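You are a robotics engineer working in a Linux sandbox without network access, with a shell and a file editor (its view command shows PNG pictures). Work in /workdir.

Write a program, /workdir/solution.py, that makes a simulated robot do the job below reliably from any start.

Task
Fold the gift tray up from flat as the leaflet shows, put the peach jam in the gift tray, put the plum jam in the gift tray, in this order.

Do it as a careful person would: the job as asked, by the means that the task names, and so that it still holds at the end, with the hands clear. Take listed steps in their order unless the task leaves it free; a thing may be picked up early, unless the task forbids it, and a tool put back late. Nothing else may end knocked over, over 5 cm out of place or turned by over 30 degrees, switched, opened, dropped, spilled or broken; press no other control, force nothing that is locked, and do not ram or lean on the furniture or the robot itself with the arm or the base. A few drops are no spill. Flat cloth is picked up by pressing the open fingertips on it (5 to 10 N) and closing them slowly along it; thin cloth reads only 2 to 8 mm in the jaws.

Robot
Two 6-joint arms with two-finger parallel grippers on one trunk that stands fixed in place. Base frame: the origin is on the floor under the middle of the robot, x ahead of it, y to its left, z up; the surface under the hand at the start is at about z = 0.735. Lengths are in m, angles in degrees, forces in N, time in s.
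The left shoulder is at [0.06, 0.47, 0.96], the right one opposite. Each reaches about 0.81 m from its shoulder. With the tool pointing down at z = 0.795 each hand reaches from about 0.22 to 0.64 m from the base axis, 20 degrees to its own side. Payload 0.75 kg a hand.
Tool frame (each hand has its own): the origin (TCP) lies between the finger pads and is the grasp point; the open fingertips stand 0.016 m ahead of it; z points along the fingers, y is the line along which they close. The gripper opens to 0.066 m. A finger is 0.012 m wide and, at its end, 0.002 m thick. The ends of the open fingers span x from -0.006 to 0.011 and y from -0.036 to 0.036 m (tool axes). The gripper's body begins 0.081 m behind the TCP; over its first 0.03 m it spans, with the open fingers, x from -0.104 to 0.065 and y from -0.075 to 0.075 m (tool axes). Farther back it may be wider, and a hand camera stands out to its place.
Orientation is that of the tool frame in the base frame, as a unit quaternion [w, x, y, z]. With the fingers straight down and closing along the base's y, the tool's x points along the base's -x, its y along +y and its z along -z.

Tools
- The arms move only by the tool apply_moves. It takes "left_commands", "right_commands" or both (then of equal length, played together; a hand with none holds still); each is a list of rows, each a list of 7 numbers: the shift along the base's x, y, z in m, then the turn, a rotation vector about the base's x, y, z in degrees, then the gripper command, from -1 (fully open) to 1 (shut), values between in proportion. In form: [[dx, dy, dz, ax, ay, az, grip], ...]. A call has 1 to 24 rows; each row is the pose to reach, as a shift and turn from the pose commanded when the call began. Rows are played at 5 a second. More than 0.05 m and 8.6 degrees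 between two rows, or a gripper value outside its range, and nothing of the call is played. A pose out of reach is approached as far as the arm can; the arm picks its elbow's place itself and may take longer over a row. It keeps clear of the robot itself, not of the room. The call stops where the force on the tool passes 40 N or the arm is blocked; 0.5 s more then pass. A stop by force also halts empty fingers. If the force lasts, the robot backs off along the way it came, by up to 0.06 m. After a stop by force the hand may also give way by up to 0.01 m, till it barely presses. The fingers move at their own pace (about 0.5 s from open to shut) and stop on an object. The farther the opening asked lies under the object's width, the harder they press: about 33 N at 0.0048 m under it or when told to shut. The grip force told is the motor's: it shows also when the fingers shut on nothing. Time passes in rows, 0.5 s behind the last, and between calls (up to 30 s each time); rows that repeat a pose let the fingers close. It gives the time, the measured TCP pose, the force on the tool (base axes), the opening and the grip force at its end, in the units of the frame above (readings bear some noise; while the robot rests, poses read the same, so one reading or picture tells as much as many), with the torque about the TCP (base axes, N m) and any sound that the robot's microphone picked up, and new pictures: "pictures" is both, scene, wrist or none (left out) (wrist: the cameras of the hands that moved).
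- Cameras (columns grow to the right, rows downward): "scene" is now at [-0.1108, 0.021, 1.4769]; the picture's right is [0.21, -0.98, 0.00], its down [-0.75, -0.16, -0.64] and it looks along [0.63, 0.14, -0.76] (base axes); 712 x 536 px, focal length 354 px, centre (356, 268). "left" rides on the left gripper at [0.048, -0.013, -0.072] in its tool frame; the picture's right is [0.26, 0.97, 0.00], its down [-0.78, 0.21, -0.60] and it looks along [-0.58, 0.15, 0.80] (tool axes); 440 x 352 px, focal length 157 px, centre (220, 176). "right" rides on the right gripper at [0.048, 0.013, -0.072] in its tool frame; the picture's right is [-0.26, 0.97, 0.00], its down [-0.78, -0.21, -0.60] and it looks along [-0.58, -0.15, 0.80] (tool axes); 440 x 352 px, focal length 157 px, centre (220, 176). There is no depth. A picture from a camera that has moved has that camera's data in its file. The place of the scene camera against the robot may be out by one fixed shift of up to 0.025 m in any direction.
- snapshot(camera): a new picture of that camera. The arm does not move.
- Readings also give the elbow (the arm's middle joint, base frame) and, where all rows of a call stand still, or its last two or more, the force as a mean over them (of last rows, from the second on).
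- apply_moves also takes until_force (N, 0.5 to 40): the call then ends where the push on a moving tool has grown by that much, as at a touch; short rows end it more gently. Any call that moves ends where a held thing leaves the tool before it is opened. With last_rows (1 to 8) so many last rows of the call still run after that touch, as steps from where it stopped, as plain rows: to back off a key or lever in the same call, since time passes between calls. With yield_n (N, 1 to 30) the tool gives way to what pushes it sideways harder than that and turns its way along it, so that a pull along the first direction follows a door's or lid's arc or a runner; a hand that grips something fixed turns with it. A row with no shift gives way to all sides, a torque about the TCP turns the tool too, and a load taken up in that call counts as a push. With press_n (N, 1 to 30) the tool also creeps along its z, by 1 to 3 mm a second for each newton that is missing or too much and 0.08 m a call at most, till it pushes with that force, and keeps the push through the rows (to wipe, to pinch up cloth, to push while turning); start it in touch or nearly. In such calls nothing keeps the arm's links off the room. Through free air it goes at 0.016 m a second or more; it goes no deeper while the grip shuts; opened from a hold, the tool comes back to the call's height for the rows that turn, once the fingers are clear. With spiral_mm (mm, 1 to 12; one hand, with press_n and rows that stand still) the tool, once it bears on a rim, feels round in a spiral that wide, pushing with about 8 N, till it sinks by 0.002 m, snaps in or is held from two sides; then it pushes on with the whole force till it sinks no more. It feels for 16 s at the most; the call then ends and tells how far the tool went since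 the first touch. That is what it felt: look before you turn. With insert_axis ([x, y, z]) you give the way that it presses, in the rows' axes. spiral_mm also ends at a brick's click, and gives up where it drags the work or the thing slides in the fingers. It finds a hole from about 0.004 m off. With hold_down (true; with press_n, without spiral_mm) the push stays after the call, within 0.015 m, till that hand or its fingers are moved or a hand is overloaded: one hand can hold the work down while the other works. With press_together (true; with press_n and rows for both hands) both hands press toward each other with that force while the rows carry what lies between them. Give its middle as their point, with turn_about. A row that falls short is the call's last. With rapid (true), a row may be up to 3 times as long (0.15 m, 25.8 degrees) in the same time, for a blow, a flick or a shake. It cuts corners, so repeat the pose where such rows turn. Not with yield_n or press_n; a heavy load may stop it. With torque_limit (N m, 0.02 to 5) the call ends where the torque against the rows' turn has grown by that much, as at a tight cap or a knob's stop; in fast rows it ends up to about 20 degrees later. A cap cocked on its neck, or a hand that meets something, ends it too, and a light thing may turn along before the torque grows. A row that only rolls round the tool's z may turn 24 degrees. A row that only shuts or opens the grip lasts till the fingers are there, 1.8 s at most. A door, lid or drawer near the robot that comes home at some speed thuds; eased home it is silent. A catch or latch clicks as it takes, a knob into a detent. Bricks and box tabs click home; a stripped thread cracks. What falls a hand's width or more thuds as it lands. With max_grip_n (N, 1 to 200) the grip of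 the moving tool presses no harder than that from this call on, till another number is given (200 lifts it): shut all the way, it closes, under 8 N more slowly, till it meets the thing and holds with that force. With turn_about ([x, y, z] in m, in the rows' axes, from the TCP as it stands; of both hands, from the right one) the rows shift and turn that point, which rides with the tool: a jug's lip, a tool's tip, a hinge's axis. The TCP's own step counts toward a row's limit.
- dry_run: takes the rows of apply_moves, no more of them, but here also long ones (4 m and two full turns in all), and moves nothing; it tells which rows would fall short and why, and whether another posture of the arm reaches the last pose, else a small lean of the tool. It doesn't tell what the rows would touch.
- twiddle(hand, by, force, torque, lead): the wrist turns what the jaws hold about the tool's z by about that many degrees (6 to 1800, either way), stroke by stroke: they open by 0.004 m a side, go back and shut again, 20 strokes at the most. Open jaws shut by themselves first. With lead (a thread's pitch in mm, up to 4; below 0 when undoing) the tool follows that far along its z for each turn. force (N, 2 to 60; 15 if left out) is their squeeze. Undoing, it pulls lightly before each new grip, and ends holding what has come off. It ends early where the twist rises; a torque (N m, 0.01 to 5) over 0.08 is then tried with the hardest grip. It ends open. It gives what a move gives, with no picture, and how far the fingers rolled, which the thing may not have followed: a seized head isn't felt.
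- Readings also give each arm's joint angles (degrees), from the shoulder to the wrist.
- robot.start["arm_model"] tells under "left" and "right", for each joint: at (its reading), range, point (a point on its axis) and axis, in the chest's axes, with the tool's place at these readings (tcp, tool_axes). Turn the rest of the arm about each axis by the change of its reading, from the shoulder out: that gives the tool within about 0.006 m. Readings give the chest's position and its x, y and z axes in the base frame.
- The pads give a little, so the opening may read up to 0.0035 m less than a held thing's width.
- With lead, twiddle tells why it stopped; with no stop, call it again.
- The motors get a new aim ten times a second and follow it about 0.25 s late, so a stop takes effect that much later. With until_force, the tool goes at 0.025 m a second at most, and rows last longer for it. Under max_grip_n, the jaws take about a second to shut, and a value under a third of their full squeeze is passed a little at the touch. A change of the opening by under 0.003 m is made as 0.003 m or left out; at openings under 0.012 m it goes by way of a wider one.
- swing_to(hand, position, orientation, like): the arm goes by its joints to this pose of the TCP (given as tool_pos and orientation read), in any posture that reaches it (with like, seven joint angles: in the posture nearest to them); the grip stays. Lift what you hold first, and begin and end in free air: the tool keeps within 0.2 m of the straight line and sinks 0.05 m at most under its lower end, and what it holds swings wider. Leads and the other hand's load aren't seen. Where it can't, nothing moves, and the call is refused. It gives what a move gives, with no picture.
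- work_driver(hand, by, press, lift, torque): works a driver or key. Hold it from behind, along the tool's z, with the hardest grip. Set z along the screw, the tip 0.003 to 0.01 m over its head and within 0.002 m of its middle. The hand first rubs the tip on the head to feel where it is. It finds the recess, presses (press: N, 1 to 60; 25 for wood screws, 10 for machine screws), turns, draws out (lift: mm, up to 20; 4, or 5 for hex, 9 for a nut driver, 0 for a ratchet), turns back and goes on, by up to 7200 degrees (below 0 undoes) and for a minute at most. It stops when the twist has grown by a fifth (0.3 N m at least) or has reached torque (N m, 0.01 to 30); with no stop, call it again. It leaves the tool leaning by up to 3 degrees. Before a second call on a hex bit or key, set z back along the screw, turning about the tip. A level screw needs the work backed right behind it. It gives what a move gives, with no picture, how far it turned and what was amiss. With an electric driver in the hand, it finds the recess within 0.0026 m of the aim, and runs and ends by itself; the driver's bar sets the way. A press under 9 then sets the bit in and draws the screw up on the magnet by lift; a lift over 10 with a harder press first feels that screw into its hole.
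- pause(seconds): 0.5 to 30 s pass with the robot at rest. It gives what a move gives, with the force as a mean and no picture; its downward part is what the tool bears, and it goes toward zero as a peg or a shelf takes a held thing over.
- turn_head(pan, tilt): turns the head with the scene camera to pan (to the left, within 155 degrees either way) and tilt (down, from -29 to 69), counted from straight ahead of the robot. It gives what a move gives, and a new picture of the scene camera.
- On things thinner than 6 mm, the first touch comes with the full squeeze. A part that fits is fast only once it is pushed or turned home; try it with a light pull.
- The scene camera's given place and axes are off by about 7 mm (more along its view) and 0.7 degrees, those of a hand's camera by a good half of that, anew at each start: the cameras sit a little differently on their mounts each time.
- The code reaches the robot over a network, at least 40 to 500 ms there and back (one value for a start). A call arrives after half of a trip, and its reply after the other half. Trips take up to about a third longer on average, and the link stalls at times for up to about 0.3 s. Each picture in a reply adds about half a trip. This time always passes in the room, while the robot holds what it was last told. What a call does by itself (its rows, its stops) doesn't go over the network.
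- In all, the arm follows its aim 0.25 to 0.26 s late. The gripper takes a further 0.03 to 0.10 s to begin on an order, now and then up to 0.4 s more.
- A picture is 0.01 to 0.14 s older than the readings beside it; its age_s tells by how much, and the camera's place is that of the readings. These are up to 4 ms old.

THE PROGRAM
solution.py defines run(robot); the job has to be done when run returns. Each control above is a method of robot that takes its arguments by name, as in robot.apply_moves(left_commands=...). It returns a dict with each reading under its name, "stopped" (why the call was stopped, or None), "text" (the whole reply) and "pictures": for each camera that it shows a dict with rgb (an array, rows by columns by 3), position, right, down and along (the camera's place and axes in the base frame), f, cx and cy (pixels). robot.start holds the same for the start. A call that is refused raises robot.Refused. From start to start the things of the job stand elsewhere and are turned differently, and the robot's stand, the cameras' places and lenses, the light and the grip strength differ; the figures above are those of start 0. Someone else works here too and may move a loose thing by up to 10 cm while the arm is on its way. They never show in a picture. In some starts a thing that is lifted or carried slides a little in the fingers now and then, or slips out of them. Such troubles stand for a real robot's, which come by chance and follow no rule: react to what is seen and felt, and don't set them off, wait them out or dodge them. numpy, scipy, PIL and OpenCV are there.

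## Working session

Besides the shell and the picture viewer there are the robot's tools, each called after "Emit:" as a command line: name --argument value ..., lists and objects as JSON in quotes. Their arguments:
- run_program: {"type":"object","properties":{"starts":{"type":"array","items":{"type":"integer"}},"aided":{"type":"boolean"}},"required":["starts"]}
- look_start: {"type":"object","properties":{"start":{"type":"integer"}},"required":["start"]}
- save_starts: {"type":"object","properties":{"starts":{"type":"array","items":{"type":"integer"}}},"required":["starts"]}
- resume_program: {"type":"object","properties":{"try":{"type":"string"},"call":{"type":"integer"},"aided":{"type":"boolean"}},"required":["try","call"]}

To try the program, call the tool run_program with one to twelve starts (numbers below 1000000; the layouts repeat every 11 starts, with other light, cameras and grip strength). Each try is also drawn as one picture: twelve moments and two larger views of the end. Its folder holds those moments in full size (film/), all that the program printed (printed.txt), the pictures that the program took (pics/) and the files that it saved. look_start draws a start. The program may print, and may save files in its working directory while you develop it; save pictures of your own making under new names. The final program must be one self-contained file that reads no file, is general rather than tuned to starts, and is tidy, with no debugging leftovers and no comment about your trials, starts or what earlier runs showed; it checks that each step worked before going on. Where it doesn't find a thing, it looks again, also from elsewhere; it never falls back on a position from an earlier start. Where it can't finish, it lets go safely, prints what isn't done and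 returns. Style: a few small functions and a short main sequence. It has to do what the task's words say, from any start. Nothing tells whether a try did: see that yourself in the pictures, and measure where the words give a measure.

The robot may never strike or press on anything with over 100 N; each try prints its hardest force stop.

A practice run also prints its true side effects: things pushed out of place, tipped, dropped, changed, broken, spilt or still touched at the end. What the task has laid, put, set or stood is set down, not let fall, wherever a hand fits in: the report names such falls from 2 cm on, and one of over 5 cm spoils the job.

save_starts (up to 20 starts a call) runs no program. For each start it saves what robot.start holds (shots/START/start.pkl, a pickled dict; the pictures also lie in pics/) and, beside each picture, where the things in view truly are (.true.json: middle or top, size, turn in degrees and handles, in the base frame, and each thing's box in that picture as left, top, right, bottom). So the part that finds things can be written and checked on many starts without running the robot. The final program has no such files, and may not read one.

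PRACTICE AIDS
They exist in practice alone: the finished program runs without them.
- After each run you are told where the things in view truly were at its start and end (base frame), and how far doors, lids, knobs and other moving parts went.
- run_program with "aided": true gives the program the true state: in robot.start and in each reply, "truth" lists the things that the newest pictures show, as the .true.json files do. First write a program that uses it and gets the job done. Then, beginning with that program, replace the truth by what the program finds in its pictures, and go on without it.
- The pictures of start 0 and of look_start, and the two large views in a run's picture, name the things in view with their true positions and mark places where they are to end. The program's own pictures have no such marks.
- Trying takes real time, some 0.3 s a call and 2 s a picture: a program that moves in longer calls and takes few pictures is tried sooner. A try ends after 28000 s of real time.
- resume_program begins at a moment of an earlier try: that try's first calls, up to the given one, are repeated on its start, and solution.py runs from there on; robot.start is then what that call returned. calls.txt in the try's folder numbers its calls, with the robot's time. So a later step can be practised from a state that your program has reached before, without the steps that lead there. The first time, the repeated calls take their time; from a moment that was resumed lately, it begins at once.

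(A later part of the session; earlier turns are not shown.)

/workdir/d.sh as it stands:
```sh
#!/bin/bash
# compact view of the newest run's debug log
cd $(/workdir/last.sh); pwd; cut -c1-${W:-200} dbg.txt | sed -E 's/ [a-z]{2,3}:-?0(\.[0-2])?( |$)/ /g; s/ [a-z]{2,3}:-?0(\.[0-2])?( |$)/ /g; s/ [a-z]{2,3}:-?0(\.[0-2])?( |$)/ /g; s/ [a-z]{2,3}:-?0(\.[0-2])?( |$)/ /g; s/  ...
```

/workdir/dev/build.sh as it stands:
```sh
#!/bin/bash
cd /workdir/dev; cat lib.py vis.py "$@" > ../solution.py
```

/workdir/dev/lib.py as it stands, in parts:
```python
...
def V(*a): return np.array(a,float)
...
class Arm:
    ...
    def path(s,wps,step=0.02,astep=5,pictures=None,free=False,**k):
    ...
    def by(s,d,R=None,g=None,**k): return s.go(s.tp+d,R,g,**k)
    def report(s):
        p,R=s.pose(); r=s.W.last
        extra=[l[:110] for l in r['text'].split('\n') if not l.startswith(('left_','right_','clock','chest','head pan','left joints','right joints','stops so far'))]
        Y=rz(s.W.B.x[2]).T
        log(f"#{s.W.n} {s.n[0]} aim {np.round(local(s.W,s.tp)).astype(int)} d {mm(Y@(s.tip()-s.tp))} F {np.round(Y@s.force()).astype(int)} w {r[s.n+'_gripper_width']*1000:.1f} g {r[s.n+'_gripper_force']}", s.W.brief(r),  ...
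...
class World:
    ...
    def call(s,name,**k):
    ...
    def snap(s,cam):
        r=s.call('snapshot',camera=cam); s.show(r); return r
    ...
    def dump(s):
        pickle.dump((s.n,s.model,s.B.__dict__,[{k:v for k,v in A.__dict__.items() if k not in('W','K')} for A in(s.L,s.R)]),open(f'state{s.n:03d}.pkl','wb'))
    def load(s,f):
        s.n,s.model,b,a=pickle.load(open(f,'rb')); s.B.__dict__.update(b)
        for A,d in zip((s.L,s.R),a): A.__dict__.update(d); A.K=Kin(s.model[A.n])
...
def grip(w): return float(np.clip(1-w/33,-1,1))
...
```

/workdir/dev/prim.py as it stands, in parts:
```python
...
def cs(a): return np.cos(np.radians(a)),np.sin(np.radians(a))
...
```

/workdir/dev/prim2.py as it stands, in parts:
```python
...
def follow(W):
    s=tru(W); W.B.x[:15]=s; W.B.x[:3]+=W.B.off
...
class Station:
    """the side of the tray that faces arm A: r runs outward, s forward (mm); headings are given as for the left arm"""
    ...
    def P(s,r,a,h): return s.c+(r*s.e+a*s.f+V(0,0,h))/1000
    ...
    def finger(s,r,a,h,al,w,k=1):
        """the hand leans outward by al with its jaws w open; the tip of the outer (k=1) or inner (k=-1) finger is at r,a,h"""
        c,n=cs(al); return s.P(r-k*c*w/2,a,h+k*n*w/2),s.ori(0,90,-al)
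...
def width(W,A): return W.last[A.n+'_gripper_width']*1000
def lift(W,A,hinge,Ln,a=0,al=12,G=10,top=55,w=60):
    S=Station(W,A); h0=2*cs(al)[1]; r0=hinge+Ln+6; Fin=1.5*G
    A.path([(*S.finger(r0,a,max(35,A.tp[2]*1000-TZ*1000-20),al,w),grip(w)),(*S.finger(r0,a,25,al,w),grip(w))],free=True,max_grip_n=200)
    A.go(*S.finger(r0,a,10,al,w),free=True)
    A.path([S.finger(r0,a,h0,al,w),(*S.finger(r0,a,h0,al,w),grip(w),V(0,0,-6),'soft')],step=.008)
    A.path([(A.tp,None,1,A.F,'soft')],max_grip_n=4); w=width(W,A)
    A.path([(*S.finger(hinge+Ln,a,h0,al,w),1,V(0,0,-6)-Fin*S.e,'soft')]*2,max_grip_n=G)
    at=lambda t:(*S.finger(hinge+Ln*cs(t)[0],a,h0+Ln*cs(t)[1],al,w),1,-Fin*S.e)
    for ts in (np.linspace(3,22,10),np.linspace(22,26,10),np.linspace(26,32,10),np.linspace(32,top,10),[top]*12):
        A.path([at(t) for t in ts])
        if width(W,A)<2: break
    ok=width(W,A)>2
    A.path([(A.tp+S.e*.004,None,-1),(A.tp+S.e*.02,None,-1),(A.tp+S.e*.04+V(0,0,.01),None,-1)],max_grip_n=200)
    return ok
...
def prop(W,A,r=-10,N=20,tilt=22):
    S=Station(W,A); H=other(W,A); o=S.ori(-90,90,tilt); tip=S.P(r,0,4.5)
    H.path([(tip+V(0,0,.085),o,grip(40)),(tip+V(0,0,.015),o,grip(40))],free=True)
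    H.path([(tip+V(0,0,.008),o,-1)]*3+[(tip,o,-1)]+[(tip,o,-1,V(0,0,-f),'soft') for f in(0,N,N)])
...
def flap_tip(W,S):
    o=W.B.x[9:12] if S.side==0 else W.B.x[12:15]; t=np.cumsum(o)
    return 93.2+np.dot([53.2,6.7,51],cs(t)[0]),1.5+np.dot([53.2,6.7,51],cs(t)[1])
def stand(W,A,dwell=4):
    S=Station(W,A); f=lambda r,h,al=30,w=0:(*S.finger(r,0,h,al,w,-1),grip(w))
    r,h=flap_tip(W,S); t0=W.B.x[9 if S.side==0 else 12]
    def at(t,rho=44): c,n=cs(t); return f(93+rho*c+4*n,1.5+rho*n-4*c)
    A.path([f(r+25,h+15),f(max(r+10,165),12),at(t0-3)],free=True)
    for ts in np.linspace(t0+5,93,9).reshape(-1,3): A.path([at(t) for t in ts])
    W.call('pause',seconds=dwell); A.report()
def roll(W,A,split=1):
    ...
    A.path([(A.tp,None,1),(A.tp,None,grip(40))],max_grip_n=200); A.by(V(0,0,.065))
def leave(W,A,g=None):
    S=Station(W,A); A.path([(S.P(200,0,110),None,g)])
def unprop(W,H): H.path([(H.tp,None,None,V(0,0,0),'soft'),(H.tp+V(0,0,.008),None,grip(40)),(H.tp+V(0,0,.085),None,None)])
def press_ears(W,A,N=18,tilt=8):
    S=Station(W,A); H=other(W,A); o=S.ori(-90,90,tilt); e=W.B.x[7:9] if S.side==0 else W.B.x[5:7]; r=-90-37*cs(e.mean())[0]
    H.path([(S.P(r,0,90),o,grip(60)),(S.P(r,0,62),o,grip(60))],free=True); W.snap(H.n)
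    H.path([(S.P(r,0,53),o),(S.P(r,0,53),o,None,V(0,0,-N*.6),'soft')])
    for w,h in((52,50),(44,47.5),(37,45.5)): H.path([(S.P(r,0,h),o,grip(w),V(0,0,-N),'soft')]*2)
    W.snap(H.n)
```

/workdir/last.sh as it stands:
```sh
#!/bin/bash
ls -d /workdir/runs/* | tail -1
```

```bash
cd /workdir/dev; cat >> prim2.py <<'E'
def scoop(W,A,t1=88):
    S=Station(W,A); f=lambda r,h,al=28,w=66:(*S.finger(r,0,h,al,w),grip(w)); r,h=flap_tip(W,S)
    A.path([f(r+14,h+25),f(r+12,max(4,h-12))],free=True); A.path([f(r-4,max(4,h-12))]); wp=[]
    for t in np.arange(8,t1+1,8):
        rho=np.interp(t,[0,30,90],[105,92,75]); c,n=cs(t)
        if rho*n>h-12: wp.append(f(93+rho*c,rho*n,np.interp(t,[30,90],[28,20])))
    A.path(wp,step=.014); W.call('pause',seconds=2); A.report()
    A.path([f(120,80,20),f(150,90,20),f(150,130,20)])
E
cat > e32.py <<'E'
def run(robot):
    W=World(robot); L,R=W.L,W.R; B=W.B
    W.load('/workdir/runs/047_start0/state156.pkl'); follow(W); W.quiet=False; S=Station(W,L)
    R.path([(S.P(-98,0,43),None,grip(29),R.F,'soft')]*2)
    lift(W,L,146.4,57.6,0,al=12,G=9); follow(W); W.dump(); scoop(W,L); follow(W); W.dump()
    stand(W,L); roll(W,L); W.snap('scene'); W.dump()
E
./build.sh prim.py prim2.py e32.py
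```

```text
(no output)
```

Emit:
resume_program --try "047_start0" --call 156 --aided true

```text
start 0: the program crashed; ended at 357 s after 17 calls; force stops 1, the hardest at 40 N; side effects: gift tray left front ear is still touched; gift tray left back ear is still touched; gift tray right inner is still touched; picture: runs/048_start0/film.png
truly, at the start (base frame, m): gift tray middle [0.42, -0.012, 0.736], turned -66.0 degrees; peach jam middle [0.559, 0.241, 0.782], turned 71.0 degrees; gift tray inside top [0.423, -0.01, 0.738], turned -66.0 degrees; plum jam middle [0.461, 0.292, 0.782], turned 51.0 degrees; gift tray front wall middle [0.344, -0.047, 0.736], turned to -0.0 degrees (shut 90.0, open 0.0); gift tray right front ear middle [0.393, -0.15, 0.736], turned to -0.0 degrees (shut 90.0, open 0.0); gift tray left front ear middle [0.298, 0.058, 0.736], turned to -0.0 degrees (shut 90.0, open 0.0); gift tray right outer wall middle [0.469, -0.121, 0.736], turned to 0.0 degrees (shut 90.0, open 0.0); gift tray left outer wall middle [0.37, 0.097, 0.736], turned to 0.0 degrees (shut 90.0, open 0.0); gift tray right wall top middle [0.482, -0.148, 0.736], turned to -0.0 degrees (shut 90.0, open 0.0); gift tray back wall middle [0.495, 0.022, 0.736], turned to -0.0 degrees (shut 90.0, open 0.0); gift tray left wall top middle [0.358, 0.124, 0.736], turned to -0.0 degrees (shut 90.0, open 0.0); gift tray right inner wall middle [0.494, -0.175, 0.736], turned to -0.0 degrees (shut 90.0, open 0.0); gift tray right back ear middle [0.542, -0.083, 0.736], turned to -0.0 degrees (shut 90.0, open 0.0); gift tray left back ear middle [0.447, 0.126, 0.736], turned to 0.0 degrees (shut 90.0, open 0.0); gift tray left inner wall middle [0.345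, 0.151, 0.736], turned to -0.0 degrees (shut 90.0, open 0.0)
truly, at the end (base frame, m): gift tray middle [0.33, -0.117, 0.742], turned 89.0 degrees; peach jam middle [0.559, 0.241, 0.782], turned 71.0 degrees; gift tray inside top [0.326, -0.117, 0.744], turned 89.0 degrees; plum jam middle [0.461, 0.292, 0.782], turned 51.0 degrees; gift tray right wall top middle [0.333, 0.031, 0.761], turned to 4.4 degrees (shut 90.0, open 0.0); gift tray right inner wall middle [0.333, 0.037, 0.788], turned to 66.9 degrees (shut 90.0, open 0.0); gift tray left back ear middle [0.297, -0.207, 0.761], turned to 92.1 degrees (shut 90.0, open 0.0); gift tray right outer wall middle [0.333, 0.002, 0.754], turned to 8.8 degrees (shut 90.0, open 0.0); gift tray left front ear middle [0.362, -0.207, 0.763], turned to 95.5 degrees (shut 90.0, open 0.0); gift tray left outer wall middle [0.328, -0.237, 0.736], turned to 3.8 degrees (shut 90.0, open 0.0); gift tray right front ear middle [0.366, -0.025, 0.775], turned to 79.0 degrees (shut 90.0, open 0.0); gift tray left wall top middle [0.328, -0.267, 0.737], turned to -0.0 degrees (shut 90.0, open 0.0); gift tray right back ear middle [0.3, -0.024, 0.773], turned to 79.3 degrees (shut 90.0, open 0.0); gift tray left inner wall middle [0.327, -0.296, 0.737], turned to 0.0 degrees (shut 90.0, open 0.0); gift tray back wall middle [0.274, -0.118, 0.769], turned to 91.1 degrees (shut 90.0, open 0.0); gift tray front wall middle [0.388, -0.12, 0.769], turned to 87.2 degrees (shut 90.0, open 0.0)
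truly, parts that move: gift tray front wall turns from 90 (shut) to 0 (open) degrees: -0 at the start, -0 to 88.3 on the way, 87.2 at the end; gift tray right front ear turns from 90 (shut) to 0 (open) degrees: -0 at the start, -0 to 79.1 on the way, 79 at the end; gift tray left front ear turns from 90 (shut) to 0 (open) degrees: -0 at the start, -1.1 to 139.7 on the way, 95.5 at the end; gift tray right outer wall turns from 90 (shut) to 0 (open) degrees: 0 at the start, -0.2 to 8.8 on the way, 8.8 at the end; gift tray left outer wall turns from 90 (shut) to 0 (open) degrees: 0 at the start, 0 to 6 on the way, 3.8 at the end; gift tray right wall top turns from 90 (shut) to 0 (open) degrees: -0 at the start, -0.5 to 13.4 on the way, 4.4 at the end; gift tray back wall turns from 90 (shut) to 0 (open) degrees: -0 at the start, -0 to 92.5 on the way, 91.1 at the end; gift tray left wall top turns from 90 (shut) to 0 (open) degrees: -0 at the start, -0.1 to -0 on the way, -0 at the end
Traceback (most recent call last):
  File "solution.py", line 586, in run
    stand(W,L); roll(W,L); W.snap('scene'); W.dump()
    ~~~~~^^^^^
  File "solution.py", line 549, in stand
    A.path([f(r+25,h+15),f(max(r+10,165),12),at(t0-3)],free=True)
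    ~~~~~~^^^^^^^^^^^^^^^^^^^^^^^^^^^^^^^^^^^^^^^^^^^^^^^^^^^^^^^
  File "solution.py", line 107, in path
    if not s.took(ch[-1],r,free): break
           ~~~~~~^^^^^^^^^^^^^^^
  File "solution.py", line 92, in took
    s.report(); raise RuntimeError('stopped')
                ^^^^^^^^^^^^^^^^^^^^^^^^^^^^^
RuntimeError: stopped
```

```bash
cd /workdir; W=220 ./d.sh | sed -E 's/ lbe:[0-9.]+ lfe:[0-9.]+//'
```

```text
/workdir/runs/048_start0
#157 r aim [-98 0 43] d [-1.4 2.3 0.7] F [-3 3 24] w 29.2 g 0.0 | [326 -108] 90 bw:92.5 fw:88.2 rbe:79 rfe:79
#158 l aim [181 0 31] d [-0.8 -1.8 1.6] F [-2 -2 4] w 60.0 g 0.1 | [326 -108] 90 bw:92.5 fw:88.2 rbe:79 rfe:79
#159 l aim [181 0 16] d [0.9 -0.4 -0.2] F [1 1 4] w 60.0 g 0.1 | [326 -108] 90 bw:92.5 fw:88.2 rbe:79 rfe:79
#160 l aim [181 0 7] d [1.3 -0. 1.6] F [6 5 12] w 60.0 g 1.3 | [326 -108] 90 bw:92.5 fw:88.2 rbe:78.9 rfe:79
#161 l aim [181 0 7] d [3.3 -0.4 0.5] F [9 5 16] w 53.6 g 2.5 | [326 -108] 90 bw:92.5 fw:88.2 rbe:78.9 rfe:79
#162 l aim [178 0 6] d [3.2 -1.5 0.5] F [24 12 14] w 45.6 g 7.2 | [326 -108] 90 bw:92.5 fw:88.2 rbe:78.9 rfe:79
#163 l aim [174 0 28] d [1.7 -6.9 1.2] F [18 3 -3] w 45.6 g 7.0 | [329 -109] 89 bw:92.5 fw:88.2 rbe:78.9 rfe:79 riw:13 rwt:11.5
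#164 l aim [172 0 31] d [-1.1 -7.7 5.8] F [18 4 0] w 45.2 g 5.8 | [329 -109] 89 bw:92.5 fw:88.3 rbe:78.9 rfe:79 riw:21.1 rwt:13.4
#165 l aim [169 0 36] d [-15.2 -4.1 18.4] F [2 1 -1] w 14.4 g 0.0 | [329 -110] 89 bw:92.5 fw:88.2 rbe:78.8 rfe:79 riw:28.1
#166 l aim [153 0 53] d [-13.1 -1. 8.4] F [11 7 1] w 0.4 g 0.2 | [329 -109] 89 bw:92.5 fw:88.2 rbe:78.8 rfe:79 riw:28.1
#167 l aim [193 0 63] d [-0.8 1.2 -1.2] F [-10 -8 -4] w 66.0 g 0.0 | [329 -109] 89 bw:92.5 fw:88.2 rbe:78.8 rfe:79 riw:28.1
#168 l aim [181 0 29] d [-0.2 0.6 1.2] F [7 7 5] w 66.0 g 0.1 | [329 -109] 89 bw:92.5 fw:88.2 rbe:78.8 rfe:79 riw:28.1
#169 l aim [165 0 29] d [-0.9 -0.6 1.] F [8 7 3] w 66.0 g 0.0 | [329 -109] 89 bw:92.5 fw:88.2 rbe:78.8 rfe:79 riw:28.1
#170 l aim [65 0 87] d [0.7 -0.4 -0.9] F [13 9 1] w 66.0 g 0.1 | [330 -110] 89 tilt6 bw:91.8 fw:88.1 low:6 rbe:79.1 rfe:79 riw:52.7
#171 l aim [65 0 87] d [-0.2 -0.9 -0.8] F [11 7 1] w 66.0 g 0.1 | [330 -110] 89 tilt5 bw:91.9 fw:88.1 low:5.5 rbe:79.1 rfe:79 riw:52.6
#172 l aim [119 0 141] d [-0.8 -0.7 0.6] F [0 0 -7] w 66.0 g 0.1 | [330 -110] 89 tilt5 bw:91.9 fw:88.1 low:5.2 rbe:79.1 rfe:79 riw:52.5
#173 l aim [137 0 -5] d [10.2 -5.1 9.4] F [-1 1 2] w 8.0 g 0.1 | [330 -117] 89 tilt4 bw:91.1 fw:87.2 low:3.8 rbe:79.2 rfe:79 riw:67 row:8.8 rwt:4.4 stopped in row 13 (left hand): the force on the
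173 356.8 s apply_moves
           ~~~~~~^^^^^^^^^^^^^^^
  File "solution.py", line 92, in took
    s.report(); raise RuntimeError('stopped')
                ^^^^^^^^^^^^^^^^^^^^^^^^^^^^^
RuntimeError: stopped
```

```bash
cd /workdir/dev; python3 - <<'E'
s=open('prim2.py').read()
a=s.index('def stand('); b=s.index('def leave(')
s=s[:a]+'''def stand(W,A,dwell=4,back=True):
    S=Station(W,A); f=lambda r,h,al=30,w=0:(*S.finger(r,0,h,al,w,-1),grip(w))
    r,h=flap_tip(W,S); t0=W.B.x[9 if S.side==0 else 12]
    def at(t,rho=44): c,n=cs(t); return f(93+rho*c+4*n,1.5+rho*n-4*c)
    if t0<15: raise RuntimeError('flap low')
    r=max(r+10,93+53*cs(t0)[0]+16)
    A.path([f(r+15,h+15),f(r,44*cs(t0)[1]-6)],free=True)
    A.path([at(t) for t in np.linspace(t0-3,93,9)])
    if dwell: W.call('pause',seconds=dwell); A.report()
    if back: A.path([at(75),at(55),f(150,45),f(160,110)])
def roll(W,A,split=1):
    S=Station(W,A); f=lambda r,h,al,w,N=0:(*S.finger(r,0,h,al,w,-1),grip(w),V(0,0,-N))
    wp=[f(95,56,33,0),f(90,66,35,0),f(80,70,35,25),f(72,66,35,36),f(72,60,35,29,6),f(77,57,35,22,14),f(77,55,35,22,20),f(77,55,35,22,20)]
    for t,rho,N in((200,14,16),(215,20,10),(230,28,6),(245,36,3),(255,42,3)):
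        c,n=cs(t); r,h=86.5+rho*c+1.5*n,55+rho*n-1.5*c; al=np.interp(t,[180,255],[35,8])
        wp.append(f(r,h,al,(96-r)/cs(al)[0],N))
    for i in range(0,len(wp),split): A.path(wp[i:i+split],step=.012)
    W.dump()
    for G in(8,16,200): A.path([(*S.finger(89.5,0,15,3,0),1)]*3,max_grip_n=G)
    W.snap('right'); W.dump()
    A.path([(A.tp,None,1),(A.tp,None,grip(40))],max_grip_n=200); A.by(V(0,0,.065))
'''+s[b:]
s=s.replace("for w,h in((52,50),(44,47.5),(37,45.5)): H.path([(S.P(r,0,h),o,grip(w),V(0,0,-N),'soft')]*2)","H.path([(S.P(r+d,0,h),o,grip(w),V(0,0,-N),'soft') for w,h,d in((52,50,0),(44,47.5,2),(37,45.5,5),(30,43.5,9),(30,43.5,13),(30,43.5,13))])")
open('prim2.py','w').write(s)
E
cat > e32.py <<'E'
def run(robot):
    W=World(robot); L,R=W.L,W.R; B=W.B
    W.load('/workdir/runs/047_start0/state149.pkl'); follow(W); W.quiet=False; S=Station(W,L)
    prop(W,L,-15)
    lift(W,L,146.4,57.6,0,al=12,G=9); follow(W); W.dump(); scoop(W,L); follow(W); W.dump()
    stand(W,L); follow(W); unprop(W,R); follow(W); press_ears(W,L); follow(W); W.dump(); stand(W,L,0,False); roll(W,L); W.snap('scene'); W.dump()
E
./build.sh prim.py prim2.py e32.py; ls ../runs/047_start0/state*
```

```text
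../runs/047_start0/state144.pkl
../runs/047_start0/state149.pkl
../runs/047_start0/state156.pkl
```

Emit:
resume_program --try "047_start0" --call 149 --aided true

```text
start 0: the program ran to its end; ended at 393 s after 49 calls; force stops 0; side effects: gift tray right roll is still touched; gift tray left back ear is still touched; picture: runs/049_start0/film.png
truly, at the start (base frame, m): gift tray middle [0.42, -0.012, 0.736], turned -66.0 degrees; peach jam middle [0.559, 0.241, 0.782], turned 71.0 degrees; gift tray inside top [0.423, -0.01, 0.738], turned -66.0 degrees; plum jam middle [0.461, 0.292, 0.782], turned 51.0 degrees; gift tray front wall middle [0.344, -0.047, 0.736], turned to -0.0 degrees (shut 90.0, open 0.0); gift tray right front ear middle [0.393, -0.15, 0.736], turned to -0.0 degrees (shut 90.0, open 0.0); gift tray left front ear middle [0.298, 0.058, 0.736], turned to -0.0 degrees (shut 90.0, open 0.0); gift tray right outer wall middle [0.469, -0.121, 0.736], turned to 0.0 degrees (shut 90.0, open 0.0); gift tray left outer wall middle [0.37, 0.097, 0.736], turned to 0.0 degrees (shut 90.0, open 0.0); gift tray right wall top middle [0.482, -0.148, 0.736], turned to -0.0 degrees (shut 90.0, open 0.0); gift tray back wall middle [0.495, 0.022, 0.736], turned to -0.0 degrees (shut 90.0, open 0.0); gift tray left wall top middle [0.358, 0.124, 0.736], turned to -0.0 degrees (shut 90.0, open 0.0); gift tray right inner wall middle [0.494, -0.175, 0.736], turned to -0.0 degrees (shut 90.0, open 0.0); gift tray right back ear middle [0.542, -0.083, 0.736], turned to -0.0 degrees (shut 90.0, open 0.0); gift tray left back ear middle [0.447, 0.126, 0.736], turned to 0.0 degrees (shut 90.0, open 0.0); gift tray left inner wall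 middle [0.345, 0.151, 0.736], turned to -0.0 degrees (shut 90.0, open 0.0)
truly, at the end (base frame, m): gift tray middle [0.324, -0.141, 0.78], turned 91.0 degrees; gift tray inside top [0.32, -0.141, 0.782], turned 91.0 degrees; plum jam middle [0.461, 0.292, 0.782], turned 51.0 degrees; gift tray right wall top middle [0.324, -0.058, 0.869], turned to 14.4 degrees (shut 90.0, open 0.0); gift tray left back ear middle [0.274, -0.215, 0.783], turned to 149.7 degrees (shut 90.0, open 0.0); gift tray right outer wall middle [0.324, -0.055, 0.84], turned to 73.8 degrees (shut 90.0, open 0.0); gift tray right inner wall middle [0.325, -0.082, 0.885], turned to 40.8 degrees (shut 90.0, open 0.0); gift tray right front ear middle [0.361, -0.064, 0.839], turned to 85.2 degrees (shut 90.0, open 0.0); gift tray left front ear middle [0.363, -0.239, 0.774], turned to 80.0 degrees (shut 90.0, open 0.0); gift tray right back ear middle [0.284, -0.066, 0.842], turned to 83.8 degrees (shut 90.0, open 0.0); gift tray left outer wall middle [0.325, -0.254, 0.743], turned to 10.3 degrees (shut 90.0, open 0.0); gift tray back wall middle [0.261, -0.151, 0.805], turned to 73.8 degrees (shut 90.0, open 0.0); gift tray front wall middle [0.386, -0.149, 0.804], turned to 79.0 degrees (shut 90.0, open 0.0); gift tray left wall top middle [0.326, -0.284, 0.738], turned to 5.3 degrees (shut 90.0, open 0.0); gift tray left inner wall middle [0.326, -0.313, 0.737], turned to 4.6 degrees (shut 90.0, open 0.0); small jam board middle [0.51, 0.267, 0.741], turned 63.0 degrees
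truly, parts that move: gift tray front wall turns from 90 (shut) to 0 (open) degrees: -0 at the start, -0 to 91.8 on the way, 79 at the end; gift tray right front ear turns from 90 (shut) to 0 (open) degrees: -0 at the start, -0 to 90.3 on the way, 85.2 at the end; gift tray left front ear turns from 90 (shut) to 0 (open) degrees: -0 at the start, -1.1 to 139.7 on the way, 80 at the end; gift tray right outer wall turns from 90 (shut) to 0 (open) degrees: 0 at the start, -0.1 to 90.6 on the way, 73.8 at the end; gift tray left outer wall turns from 90 (shut) to 0 (open) degrees: 0 at the start, 0 to 10.4 on the way, 10.3 at the end; gift tray right wall top turns from 90 (shut) to 0 (open) degrees: -0 at the start, -1.1 to 16.5 on the way, 14.4 at the end; gift tray back wall turns from 90 (shut) to 0 (open) degrees: -0 at the start, -0 to 92.5 on the way, 73.8 at the end; gift tray left wall top turns from 90 (shut) to 0 (open) degrees: -0 at the start, -0.1 to 5.3 on the way, 5.3 at the end
```

```bash
cd /workdir; W=220 ./d.sh | sed -E 's/ lbe:[0-9.]+ lfe:[0-9.]+//'
```

```text
/workdir/runs/049_start0
#150 r aim [-15 0 20] d [-1.2 -0.5 -0.3] F [1 -1 4] w 40.4 g 0.0 | [324 -108] 90 bw:78.8 fw:73.3 rbe:79 rfe:79.1
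#151 r aim [-15 0 4] d [-0.8 -1.3 1.1] F [-4 2 27] w 65.6 g 0.0 | [325 -106] 90 bw:78.7 fw:73.3 rbe:79 rfe:79
#152 l aim [181 0 31] d [-1.4 -0.1 1.8] F [-2 -1 4] w 60.0 g 0.2 | [325 -106] 90 bw:78.7 fw:73.3 rbe:79 rfe:79
#153 l aim [181 0 16] d [-1.4 -0.2 1.] F [-2 -2 5] w 60.0 g 0.1 | [325 -106] 90 bw:78.7 fw:73.3 rbe:79 rfe:79
#154 l aim [181 0 7] d [-0.3 1.1 1.5] F [5 7 11] w 59.6 g 0.1 | [325 -106] 90 bw:78.7 fw:73.3 rbe:79 rfe:79
#155 l aim [181 0 7] d [4.5 0.7 -0.4] F [10 7 16] w 46.8 g 2.1 | [325 -106] 91 bw:78.7 fw:73.3 rbe:79 rfe:79
#156 l aim [181 0 5] d [4.2 -0.3 0.6] F [19 7 17] w 41.6 g 8.7 | [325 -106] 90 bw:78.7 fw:73.3 rbe:79 rfe:79
#157 l aim [177 0 27] d [5. -1.9 -4.9] F [22 7 -5] w 41.6 g 9.0 | [326 -107] 90 bw:78.7 fw:73.3 rbe:79 rfe:79 riw:9.8 rwt:8.4
#158 l aim [175 0 30] d [2.5 -3. 0.8] F [17 5 -1] w 41.2 g 7.7 | [326 -107] 90 bw:78.7 fw:73.3 rbe:79 rfe:79 riw:16.7 rwt:12.3
#159 l aim [172 0 36] d [-12.4 -2.7 17.2] F [4 2 4] w 27.2 g 0.8 | [327 -107] 90 bw:78.7 fw:73.3 rbe:79 rfe:79 riw:62.3 rwt:6
#160 l aim [156 0 52] d [-12.2 -1.3 8.1] F [10 7 2] w 0.0 g 5.5 | [327 -107] 90 bw:78.7 fw:73.3 rbe:79 rfe:79 riw:33.1
#161 l aim [196 0 62] d [-0.7 1.2 -1.7] F [-11 -7 -4] w 66.0 g 0.1 | [327 -107] 90 bw:78.7 fw:73.3 rbe:79 rfe:79 riw:33.1
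#162 l aim [179 0 32] d [0.7 1.1 -0.5] F [7 6 4] w 66.0 g 0.0 | [327 -107] 90 bw:78.7 fw:73.3 rbe:79 rfe:79 riw:33.1
#163 l aim [163 0 32] d [-0.1 -1.2 1.] F [8 7 3] w 66.0 g 0.1 | [327 -107] 90 bw:78.7 fw:73.3 rbe:79 rfe:79 riw:33.1
#164 l aim [65 0 87] d [0.1 -1.7 1.1] F [15 8 2] w 66.0 g 0.0 | [327 -107] 90 bw:78.7 fw:73.3 rbe:79 rfe:79 riw:76.6 row:54.2 rwt:12
#165 l aim [65 0 87] d [-0.9 -1.7 1.2] F [12 7 2] w 66.0 g 0.1 | [327 -107] 90 bw:78.6 fw:73.3 rbe:79.2 rfe:79 riw:76.6 row:55 rwt:12
#166 l aim [119 0 141] d [-0.6 -0.9 0.6] F [0 1 -7] w 66.0 g 0.0 | [327 -107] 90 bw:78.6 fw:73.3 rbe:79.1 rfe:79 riw:41.5 row:26.4 rwt:1.2
#167 l aim [175 0 14] d [-1.7 -2. 3.7] F [7 7 5] w 0.0 g 25.8 | [327 -107] 90 bw:78.6 fw:73.3 rbe:79.1 rfe:79 riw:41.5 row:26.4 rwt:1.2
#168 l aim [95 0 46] d [2. -1.6 -1.4] F [12 8 4] w 0.0 g 25.6 | [327 -107] 90 bw:77 fw:73.2 rbe:89 rfe:88.9 riw:41.2 row:88.4 rwt:1.3
#169 l aim [95 0 46] d [0.6 -1.6 -1.4] F [9 6 3] w 0.0 g 26.0 | [327 -107] 90 bw:77 fw:73.2 rbe:89.6 rfe:89.6 riw:41.2 row:90 rwt:1.3
#170 l aim [160 0 110] d [1.2 0.5 0.] F [-2 -1 -6] w 0.0 g 26.1 | [327 -107] 90 bw:77 fw:73.2 rbe:79.1 rfe:79.1 riw:41 row:49 rwt:1.2
#171 r aim [-16 3 90] d [0.3 -0.6 -2.] F [-1 2 -8] w 39.6 g 0.0 | [316 -106] 90 bw:77 fw:73.2 rbe:79 rfe:79.1 riw:41 row:48 rwt:1.2
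#172 r aim [-97 0 62] d [-0.1 -1.2 0.9] F [2 -2 5] w 59.6 g 0.0 | [316 -106] 90 bw:77 fw:73.2 rbe:79 rfe:79.1 riw:41 row:48 rwt:1.2
 TRUTH | [316 -106] 90 bw:77 fw:73.2 rbe:79 rfe:79.1 riw:41 row:48 rwt:1.2
#174 r aim [-97 0 53] d [-0.2 -0.4 -0.] F [-2 2 14] w 59.2 g 0.1 | [318 -105] 90 bw:77.2 fw:77.3 rbe:79 rfe:79.1 riw:41 row:48 rwt:1.2
#175 r aim [-84 0 44] d [-3.9 0.8 0.6] F [-9 7 21] w 27.2 g 0.0 | [318 -105] 90 bw:89.6 fw:85.9 rbe:85.6 rfe:81.8 riw:41 row:44.3 rwt:1.2
 TRUTH | [318 -105] 90 bw:89.6 fw:85.8 rbe:85.6 rfe:81.8 riw:41 row:44.3 rwt:1.2
#177 l aim [149 0 25] d [-0.1 -1.4 0.6] F [8 5 6] w 0.0 g 25.5 | [318 -105] 90 bw:89.6 fw:85.8 rbe:85.6 rfe:81.7 riw:41 row:44.3 rwt:1.2
#178 l aim [95 0 46] d [2.4 -1.9 -1.2] F [10 7 3] w 0.0 g 26.1 | [318 -105] 90 bw:89.6 fw:85.7 rbe:89.3 rfe:89.1 riw:40.9 row:87.3 rwt:1.2
#179 l aim [95 0 56] d [2.1 0.4 -1.7] F [-11 -8 -6] w 0.0 g 25.4 | [318 -105] 90 tilt1 bw:89.6 fw:85.9 low:1.5 rbe:89.2 rfe:89 riw:40.9 row:86 rwt:1.2
#180 l aim [90 0 66] d [2.4 -0. -3.] F [-10 -7 -7] w 0.0 g 26.0 | [318 -105] 90 tilt3 bw:89.9 fw:86.1 low:2.7 rbe:89.4 rfe:89.4 riw:40.9 row:88.8 rwt:1.2
#181 l aim [90 0 63] d [3.6 -1.2 -2.6] F [2 0 5] w 24.8 g 0.1 | [318 -111] 90 tilt4 bw:91.2 fw:87.3 low:4.2 rbe:90 rfe:90 riw:40.9 row:90.5 rwt:6
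#182 l aim [87 0 56] d [4.8 -1.3 -4.8] F [17 8 6] w 34.4 g 0.0 | [318 -119] 90 tilt2 bw:92.5 fw:88.7 low:2.7 rbe:90 rfe:90.2 riw:40.9 row:90.6 rwt:6.6
#183 l aim [84 0 52] d [4. -1.1 -4.6] F [18 10 9] w 28.0 g 0.0 | [318 -122] 90 bw:92.5 fw:88.8 rbe:90 rfe:90.2 riw:40.9 row:90.6 rwt:7.4
#184 l aim [86 0 51] d [2.1 -1.4 -2.3] F [-8 -9 7] w 23.2 g 2.2 | [318 -123] 90 bw:92.5 fw:89 rbe:90.1 rfe:89.3 riw:40.8 row:87.5 rwt:8.3
#185 l aim [86 0 49] d [2.3 -1.8 -0.3] F [-2 -4 19] w 23.2 g 4.9 | [318 -123] 90 bw:92.5 fw:89.1 rbe:90.1 rfe:89.3 riw:40.8 row:87.6 rwt:7.9
#186 l aim [86 0 49] d [2.3 -1.8 -0.5] F [-3 -6 21] w 24.0 g 5.0 | [318 -123] 90 bw:92.5 fw:89.1 rbe:90.1 rfe:89.3 riw:40.8 row:87.8 rwt:7.7
#187 l aim [84 0 46] d [3.8 -1.8 3.] F [20 11 23] w 26.8 g 0.1 | [318 -123] 90 bw:92.5 fw:89.1 rbe:90.1 rfe:90.3 riw:40.8 row:90.6 rwt:11.2
#188 l aim [83 0 39] d [1.5 -3.1 10.2] F [23 11 23] w 29.2 g 0.1 | [320 -129] 90 bw:92.4 fw:89.7 rbe:90.2 rfe:90.3 riw:40.8 row:90.6 rwt:12.6
#189 l aim [82 0 30] d [-4.7 -4.7 20.1] F [20 8 24] w 29.2 g 0.1 | [321 -137] 90 bw:92.4 fw:91.8 rbe:90.2 rfe:90.3 riw:40.8 row:90.6 rwt:10.8
#190 l aim [83 0 20] d [-10.3 -6. 31.6] F [22 10 27] w 26.0 g 0.1 | [324 -140] 91 bw:91.3 fw:90.6 rbe:90.3 rfe:90.3 riw:40.8 row:90.6 rwt:12.4
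#191 l aim [85 0 13] d [-14.6 -6.4 39.9] F [22 12 31] w 21.6 g 0.0 | [324 -140] 91 bw:90.2 fw:89.3 rbe:90.3 rfe:90.3 riw:40.8 row:90.6 rwt:16.2
#192 l aim [90 0 15] d [-16.9 -6.7 50.] F [11 7 2] w 0.0 g 16.6 | [325 -124] 91 tilt3 bw:80.3 fw:81 low:2.8 rbe:90.1 rfe:90.1 riw:40.8 row:90.5 rwt:16
#193 l aim [90 0 15] d [-16.9 -7. 49.8] F [3 1 2] w 0.0 g 16.6 | [325 -124] 91 tilt3 bw:79.8 fw:80.9 low:2.8 rbe:90.1 rfe:90 riw:40.8 row:90.5 rwt:16.2
#194 l aim [90 0 15] d [-16.8 -7.1 49.5] F [3 1 2] w 0.0 g 16.8 | [325 -124] 91 tilt3 bw:79.5 fw:80.9 low:2.6 rbe:90.1 rfe:90.1 riw:40.8 row:90.5 rwt:16.5
 TRUTH | [325 -124] 91 tilt3 bw:79.4 fw:80.9 low:2.6 rbe:90.1 rfe:90 riw:40.8 row:90.5 rwt:16.5
#196 l aim [90 0 15] d [-16.9 -7.2 49.1] F [5 3 1] w 40.0 g 0.2 | [325 -144] 91 tilt3 bw:78.2 fw:80.5 low:3.3 rbe:89.7 rfe:89.7 riw:40.8 row:90.2 rwt:16.5
#197 l aim [90 0 80] d [-20.7 -6.3 48.9] F [0 1 -7] w 40.0 g 0.8 | [324 -141] 90 tilt21 bw:74 fw:79 liw:4.6 low:10.4 lwt:5.3 rbe:83.9 rfe:85.3 riw:40.8 row:73.9 rwt:14.4
 TRUTH | [324 -141] 90 tilt21 bw:73.9 fw:79 liw:4.6 low:10.4 lwt:5.3 rbe:83.8 rfe:85.2 riw:40.8 row:73.8 rwt:14.3
198 392.5 s snapshot
```

```bash
cd /workdir/dev; python3 - <<'E'
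s=open('prim2.py').read()
a=s.index('def roll('); b=s.index('def leave(')
s=s[:a]+'''def roll(W,A,split=1):
    S=Station(W,A); f=lambda r,h,al,w:(*S.finger(r,0,h,al,w,-1),grip(w))
    wp=[f(96,58,33,0),f(90,70,35,0),f(80,76,35,25),f(68,74,35,44)]
    for t in np.arange(150,256,15):
        c,n=cs(t); rho=np.interp(t,[140,190],[32,42]); r,h=90+rho*c+2.5*n,55+rho*n-2.5*c; al=np.interp(t,[140,180,255],[35,28,6]); back=np.interp(t,[140,175],[102,97])
        wp.append((*f(r,h,al,(back-r)/cs(al)[0]),V(0,0,-np.interp(t,[170,210,255],[0,5,2]))))
    for i in range(0,len(wp),split): A.path(wp[i:i+split],step=.012)
    W.dump()
    for G in(8,16,200): A.path([(*S.finger(89.5,0,15,2,0),1)]*3,max_grip_n=G)
    W.snap('right'); W.dump()
    A.path([(A.tp,None,1),(A.tp,None,grip(40))],max_grip_n=200); A.by(V(0,0,.065))
'''+s[b:]
s=s.replace("def lift(W,A,hinge,Ln,a=0,al=12,G=10,top=55,w=60):","def lift(W,A,hinge,Ln,a=0,al=12,G=10,top=55,w=60,G2=None,F2=None):")
s=s.replace("    at=lambda t:(*S.finger(hinge+Ln*cs(t)[0],a,h0+Ln*cs(t)[1],al,w),1,-Fin*S.e)\n    for ts in (np.linspace(3,22,10),np.linspace(22,26,10),np.linspace(26,32,10),np.linspace(32,top,10),[top]*12):\n        A.path([at(t) for t in ts])",
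"""    if G2: G,Fin=G2,F2; A.path([(A.tp,None,1,V(0,0,-5)-Fin*S.e,'soft')]*4,max_grip_n=G)
    at=lambda t:(*S.finger(hinge+Ln*cs(t)[0],a,h0+Ln*cs(t)[1],al,w),1,-Fin*S.e)
    for ts in (np.linspace(3,22,10),np.linspace(22,26,10),np.linspace(26,32,10),np.linspace(32,top,10),[top]*12) if not G2 else np.linspace(.7,top,40).reshape(4,-1):
        A.path([at(t) for t in ts])""")
a=s.index('def scoop(')
s=s[:a]+'''def scoop(W,A):
    S=Station(W,A); f=lambda r,h,al=28,w=66:(*S.finger(r,0,h,al,w),grip(w)); r,h=flap_tip(W,S)
    A.path([f(r+14,h+25),f(r+12,max(4,h-12))],free=True); A.path([f(r-4,max(4,h-12))]); wp=[]
    for t in np.arange(8,73,8):
        rho=np.interp(t,[0,30,90],[105,92,75]); c,n=cs(t)
        if rho*n>h-12: wp.append(f(93+rho*c,rho*n,np.interp(t,[30,90],[28,20])))
    A.path(wp[:-4],step=.014); A.path(wp[-4:],step=.014); W.call('pause',seconds=1.5); A.report()
    A.path([f(135,55,20),f(140,26,20)]); A.path([f(122,34,20),f(108,41,20),f(96,44,20)],step=.01); W.call('pause',seconds=3); A.report()
    A.path([f(99,60,20),f(96,82,24)]); A.path([f(86,82,26,58)],step=.005); A.path([f(74,78,28,52)],step=.005); W.call('pause',seconds=1.5); A.report()
    A.path([f(100,85,24,60),f(145,90,20),f(160,125,20)])
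'''
s=s.replace("H.path([(H.tp,None,None,V(0,0,0),'soft'),(H.tp+V(0,0,.008),None,grip(40)),(H.tp+V(0,0,.085),None,None)])","H.path([(H.tp,None,grip(30),H.F,'soft')]*3+[(H.tp,None,None,V(0,0,0),'soft'),(H.tp+V(0,0,.085),None,None)])")
open('prim2.py','w').write(s)
E
cat > e32.py <<'E'
def run(robot):
    W=World(robot); L,R=W.L,W.R; B=W.B
    W.load('/workdir/runs/047_start0/state149.pkl'); follow(W); W.quiet=False; S=Station(W,L)
    prop(W,L,-22)
    lift(W,L,93.2,110.8,0,al=14,G=9,G2=6,F2=3,top=30); follow(W); W.dump(); scoop(W,L); follow(W); W.dump()
    unprop(W,R); follow(W); press_ears(W,L); follow(W); W.dump(); stand(W,L,0,False); roll(W,L); W.snap('scene'); W.dump()
E
./build.sh prim.py prim2.py e32.py
```

```text
(no output)
```

Emit:
resume_program --try "047_start0" --call 149 --aided true

```text
start 0: the program crashed; ended at 370 s after 32 calls; force stops 0; side effects: gift tray left front ear is still touched; gift tray left back ear is still touched; picture: runs/050_start0/film.png
truly, at the start (base frame, m): gift tray middle [0.42, -0.012, 0.736], turned -66.0 degrees; peach jam middle [0.559, 0.241, 0.782], turned 71.0 degrees; gift tray inside top [0.423, -0.01, 0.738], turned -66.0 degrees; plum jam middle [0.461, 0.292, 0.782], turned 51.0 degrees; gift tray front wall middle [0.344, -0.047, 0.736], turned to -0.0 degrees (shut 90.0, open 0.0); gift tray right front ear middle [0.393, -0.15, 0.736], turned to -0.0 degrees (shut 90.0, open 0.0); gift tray left front ear middle [0.298, 0.058, 0.736], turned to -0.0 degrees (shut 90.0, open 0.0); gift tray right outer wall middle [0.469, -0.121, 0.736], turned to 0.0 degrees (shut 90.0, open 0.0); gift tray left outer wall middle [0.37, 0.097, 0.736], turned to 0.0 degrees (shut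 90.0, open 0.0); gift tray right wall top middle [0.482, -0.148, 0.736], turned to -0.0 degrees (shut 90.0, open 0.0); gift tray back wall middle [0.495, 0.022, 0.736], turned to -0.0 degrees (shut 90.0, open 0.0); gift tray left wall top middle [0.358, 0.124, 0.736], turned to -0.0 degrees (shut 90.0, open 0.0); gift tray right inner wall middle [0.494, -0.175, 0.736], turned to -0.0 degrees (shut 90.0, open 0.0); gift tray right back ear middle [0.542, -0.083, 0.736], turned to -0.0 degrees (shut 90.0, open 0.0); gift tray left back ear middle [0.447, 0.126, 0.736], turned to 0.0 degrees (shut 90.0, open 0.0); gift tray left inner wall middle [0.345, 0.151, 0.736], turned to -0.0 degrees (shut 90.0, open 0.0)
truly, at the end (base frame, m): gift tray middle [0.322, -0.107, 0.736], turned 90.0 degrees; peach jam middle [0.559, 0.241, 0.782], turned 71.0 degrees; gift tray inside top [0.318, -0.107, 0.738], turned 90.0 degrees; plum jam middle [0.461, 0.292, 0.782], turned 51.0 degrees; gift tray left back ear middle [0.291, -0.194, 0.761], turned to 95.0 degrees (shut 90.0, open 0.0); gift tray left front ear middle [0.356, -0.195, 0.763], turned to 94.7 degrees (shut 90.0, open 0.0); gift tray left outer wall middle [0.322, -0.227, 0.737], turned to 0.6 degrees (shut 90.0, open 0.0); gift tray left wall top middle [0.322, -0.257, 0.737], turned to -0.1 degrees (shut 90.0, open 0.0); gift tray left inner wall middle [0.322, -0.286, 0.737], turned to 0.0 degrees (shut 90.0, open 0.0); gift tray back wall middle [0.267, -0.107, 0.763], turned to 91.8 degrees (shut 90.0, open 0.0); gift tray front wall middle [0.38, -0.107, 0.763], turned to 86.7 degrees (shut 90.0, open 0.0); gift tray right inner wall middle [0.323, 0.051, 0.767], turned to 72.4 degrees (shut 90.0, open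 0.0); gift tray right front ear middle [0.356, -0.012, 0.763], turned to 79.0 degrees (shut 90.0, open 0.0); gift tray right back ear middle [0.291, -0.012, 0.761], turned to 78.6 degrees (shut 90.0, open 0.0); gift tray right wall top middle [0.323, 0.043, 0.741], turned to 3.5 degrees (shut 90.0, open 0.0); gift tray right outer wall middle [0.323, 0.013, 0.739], turned to 4.5 degrees (shut 90.0, open 0.0)
truly, parts that move: gift tray front wall turns from 90 (shut) to 0 (open) degrees: -0 at the start, -0 to 86.7 on the way, 86.7 at the end; gift tray right front ear turns from 90 (shut) to 0 (open) degrees: -0 at the start, -0 to 87.2 on the way, 79 at the end; gift tray left front ear turns from 90 (shut) to 0 (open) degrees: -0 at the start, -0 to 94.7 on the way, 94.7 at the end; gift tray right outer wall turns from 90 (shut) to 0 (open) degrees: 0 at the start, 0 to 42.3 on the way, 4.5 at the end; gift tray left outer wall turns from 90 (shut) to 0 (open) degrees: 0 at the start, 0 to 0.6 on the way, 0.6 at the end; gift tray right wall top turns from 90 (shut) to 0 (open) degrees: -0 at the start, -0.1 to 15.9 on the way, 3.5 at the end; gift tray back wall turns from 90 (shut) to 0 (open) degrees: -0 at the start, -0 to 91.8 on the way, 91.8 at the end; gift tray left wall top turns from 90 (shut) to 0 (open) degrees: -0 at the start, -0.1 to -0 on the way, -0.1 at the end
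Traceback (most recent call last):
  File "solution.py", line 591, in run
    unprop(W,R); follow(W); press_ears(W,L); follow(W); W.dump(); stand(W,L,0,False); roll(W,L); W.snap('scene'); W.dump()
                                                                  ~~~~~^^^^^^^^^^^^^
  File "solution.py", line 550, in stand
    if t0<15: raise RuntimeError('flap low')
              ^^^^^^^^^^^^^^^^^^^^^^^^^^^^^^
RuntimeError: flap low
```

```bash
cd /workdir; W=220 ./d.sh | sed -E 's/ l[bf]e:[0-9.]+//g; s/ rfe:[0-9.]+//'
```

```text
/workdir/runs/050_start0
#150 r aim [-22 0 20] d [-0.1 -0.6 0.4] F [2 -2 4] w 40.4 g 0.0 | [324 -108] 90 bw:78.8 fw:73.3 rbe:79
#151 r aim [-22 0 4] d [-0. -0.9 1.1] F [-5 4 24] w 66.0 g 0.0 | [326 -107] 90 bw:78.7 fw:73.3 rbe:79
#152 l aim [181 0 32] d [-0.7 -0.9 1.4] F [-3 -1 4] w 60.0 g 0.2 | [326 -107] 90 bw:78.7 fw:73.3 rbe:79
#153 l aim [181 0 17] d [-1.1 -0.5 0.9] F [-1 -2 4] w 60.0 g 0.1 | [326 -107] 90 bw:78.7 fw:73.3 rbe:79
#154 l aim [181 0 8] d [-0.4 -0.1 1.4] F [6 5 11] w 59.6 g 0.1 | [326 -107] 90 bw:78.7 fw:73.3 rbe:79
#155 l aim [181 0 8] d [5.4 -0.4 -1.4] F [9 3 15] w 40.8 g 3.0 | [326 -107] 90 bw:78.7 fw:73.3 rbe:79
#156 l aim [184 0 5] d [2.4 -1. 0.5] F [14 2 21] w 37.2 g 8.5 | [326 -107] 90 bw:78.7 fw:73.3 rbe:79
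#157 l aim [184 0 5] d [3.4 -1. 0.5] F [10 4 18] w 36.0 g 4.2 | [326 -107] 90 bw:78.7 fw:73.3 rbe:79
#158 l aim [183 0 20] d [6.2 -0.7 -6.4] F [10 4 -9] w 29.2 g 3.6 | [326 -107] 90 bw:78.7 fw:73.3 rbe:79 riw:1.9 row:2.6 rwt:2.2
#159 l aim [180 0 34] d [4.4 -0.8 -2.8] F [11 5 -5] w 26.4 g 4.3 | [326 -107] 90 bw:78.7 fw:73.3 rbe:79 riw:15 rwt:14.8
#160 l aim [176 0 48] d [-1.6 -1. 2.4] F [3 0 0] w 2.0 g 5.0 | [326 -107] 90 bw:78.7 fw:73.3 rbe:79 riw:50.2 rwt:15.2
#161 l aim [169 0 61] d [-1.4 -0.7 0.5] F [3 2 -7] w 2.0 g 4.6 | [326 -107] 90 bw:78.7 fw:73.3 rbe:79 riw:49.3 row:8.7 rwt:14
#162 l aim [209 0 71] d [-0.2 1.3 -1.9] F [-9 -8 -4] w 66.0 g 0.0 | [326 -107] 90 bw:78.7 fw:73.3 rbe:79 riw:23.7 rwt:1.5
#163 l aim [182 0 27] d [-0.2 -0.6 1.] F [6 5 4] w 66.0 g 0.1 | [326 -107] 90 bw:78.7 fw:73.3 rbe:79 riw:23.7 rwt:1.5
#164 l aim [166 0 27] d [0.2 0.2 0.5] F [7 6 4] w 66.0 g 0.1 | [326 -107] 90 bw:78.7 fw:73.3 rbe:79 riw:23.7 rwt:1.5
#165 l aim [132 0 72] d [1.5 -1.4 -1.5] F [11 7 1] w 66.0 g 0.0 | [326 -107] 90 bw:78.7 fw:73.3 rbe:79 riw:43.7 row:16 rwt:12.1
#166 l aim [87 0 89] d [1.2 -2. 1.6] F [13 7 2] w 66.0 g 0.1 | [326 -107] 90 bw:78.7 fw:73.3 rbe:79 riw:59.8 row:42.2 rwt:15.9
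#167 l aim [87 0 89] d [0.8 -1.4 1.4] F [13 7 2] w 66.0 g 0.1 | [326 -107] 90 bw:78.7 fw:73.3 rbe:78.9 riw:60.4 row:42.3 rwt:15.9
#168 l aim [109 0 37] d [0.6 -1.6 3.] F [-1 -1 7] w 66.0 g 0.1 | [326 -107] 90 bw:78.7 fw:73.3 rbe:78.9 riw:108 rwt:11.3
#169 l aim [65 0 55] d [1.7 -2.8 -0.1] F [15 7 4] w 66.0 g 0.1 | [326 -107] 90 bw:78.7 fw:73.3 rbe:87 riw:127 row:26 rwt:12.3
#170 l aim [65 0 55] d [0.4 -2.7 0.3] F [12 7 3] w 66.0 g 0.1 | [326 -107] 90 bw:78.7 fw:73.2 rbe:86.6 riw:127 row:25.6 rwt:12.2
#171 l aim [66 0 95] d [-0.3 -0. 0.5] F [-14 -9 -4] w 66.0 g 0.1 | [326 -107] 90 bw:78.7 fw:73.2 rbe:79.1 riw:72.6 row:13.2 rwt:3.5
#172 l aim [60 0 95] d [1.1 -0.9 -1.] F [-2 -1 4] w 58.0 g 0.1 | [326 -107] 90 bw:78.7 fw:73.2 rbe:79.1 riw:72.6 row:13.2 rwt:3.5
#173 l aim [51 0 90] d [-0.1 -1.1 1.3] F [12 7 3] w 52.0 g 0.1 | [326 -107] 90 bw:78.7 fw:73.2 rbe:79.1 riw:72.6 row:13.2 rwt:3.5
#174 l aim [51 0 90] d [-1.6 -1.9 1.3] F [11 6 3] w 52.0 g 0.0 | [326 -107] 90 bw:78.7 fw:73.2 rbe:79.1 riw:72.6 row:13.2 rwt:3.5
#175 l aim [129 0 136] d [0.8 -0.3 -0.8] F [-12 -8 -4] w 66.0 g 0.2 | [326 -107] 90 bw:78.7 fw:73.2 rbe:79.1 riw:72.6 row:13.2 rwt:3.5
#176 r aim [-23 2 90] d [0.6 -0.2 -1.1] F [-1 2 -7] w 30.0 g 0.1 | [320 -107] 90 bw:78.6 fw:73.2 rbe:79 riw:72.5 row:12.7 rwt:3.5
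#177 r aim [-97 0 62] d [-0.5 -1. 0.4] F [3 -2 5] w 60.0 g 0.1 | [320 -107] 90 bw:78.6 fw:73.2 rbe:79 riw:72.5 row:12.7 rwt:3.5
 TRUTH | [320 -107] 90 bw:78.6 fw:73.2 rbe:79 riw:72.5 row:12.7 rwt:3.5
#179 r aim [-97 0 53] d [-0.6 0. 0.] F [0 1 14] w 59.2 g 0.1 | [323 -107] 90 bw:78.8 fw:77.4 rbe:79 riw:72.5 row:12.7 rwt:3.5
#180 r aim [-84 0 44] d [-2.7 0.5 0.6] F [-8 7 21] w 28.0 g 0.0 | [322 -107] 90 bw:91.8 fw:86.7 rbe:78.6 riw:72.4 row:4.5 rwt:3.5
 TRUTH | [322 -107] 90 bw:91.8 fw:86.7 rbe:78.6 riw:72.4 row:4.5 rwt:3.5
181 370.4 s snapshot
                                                                  ~~~~~^^^^^^^^^^^^^
  File "solution.py", line 550, in stand
    if t0<15: raise RuntimeError('flap low')
              ^^^^^^^^^^^^^^^^^^^^^^^^^^^^^^
RuntimeError: flap low
```

```bash
cd /workdir/dev; python3 - <<'E'
s=open('prim2.py').read()
s=s.replace("wp=[f(96,58,33,0),f(90,70,35,0),f(80,76,35,25),f(68,74,35,44)]","wp=[f(97,60,33,0),f(88,74,35,0),f(76,80,35,28),f(64,78,35,48)]")
s=s.replace("rho=np.interp(t,[140,190],[32,42]); r,h=90+rho*c+2.5*n,55+rho*n-2.5*c","rho=np.interp(t,[140,190],[36,42]); r,h=90+rho*c+2.5*n,58+rho*n-2.5*c")
open('prim2.py','w').write(s)
E
cat > e32.py <<'E'
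def run(robot):
    W=World(robot); L,R=W.L,W.R; B=W.B
    W.load('/workdir/runs/049_start0/state176.pkl'); follow(W); W.quiet=False; S=Station(W,L)
    stand(W,L,0,False); roll(W,L); W.snap('scene'); W.dump()
E
./build.sh prim.py prim2.py e32.py
```

```text
(no output)
```

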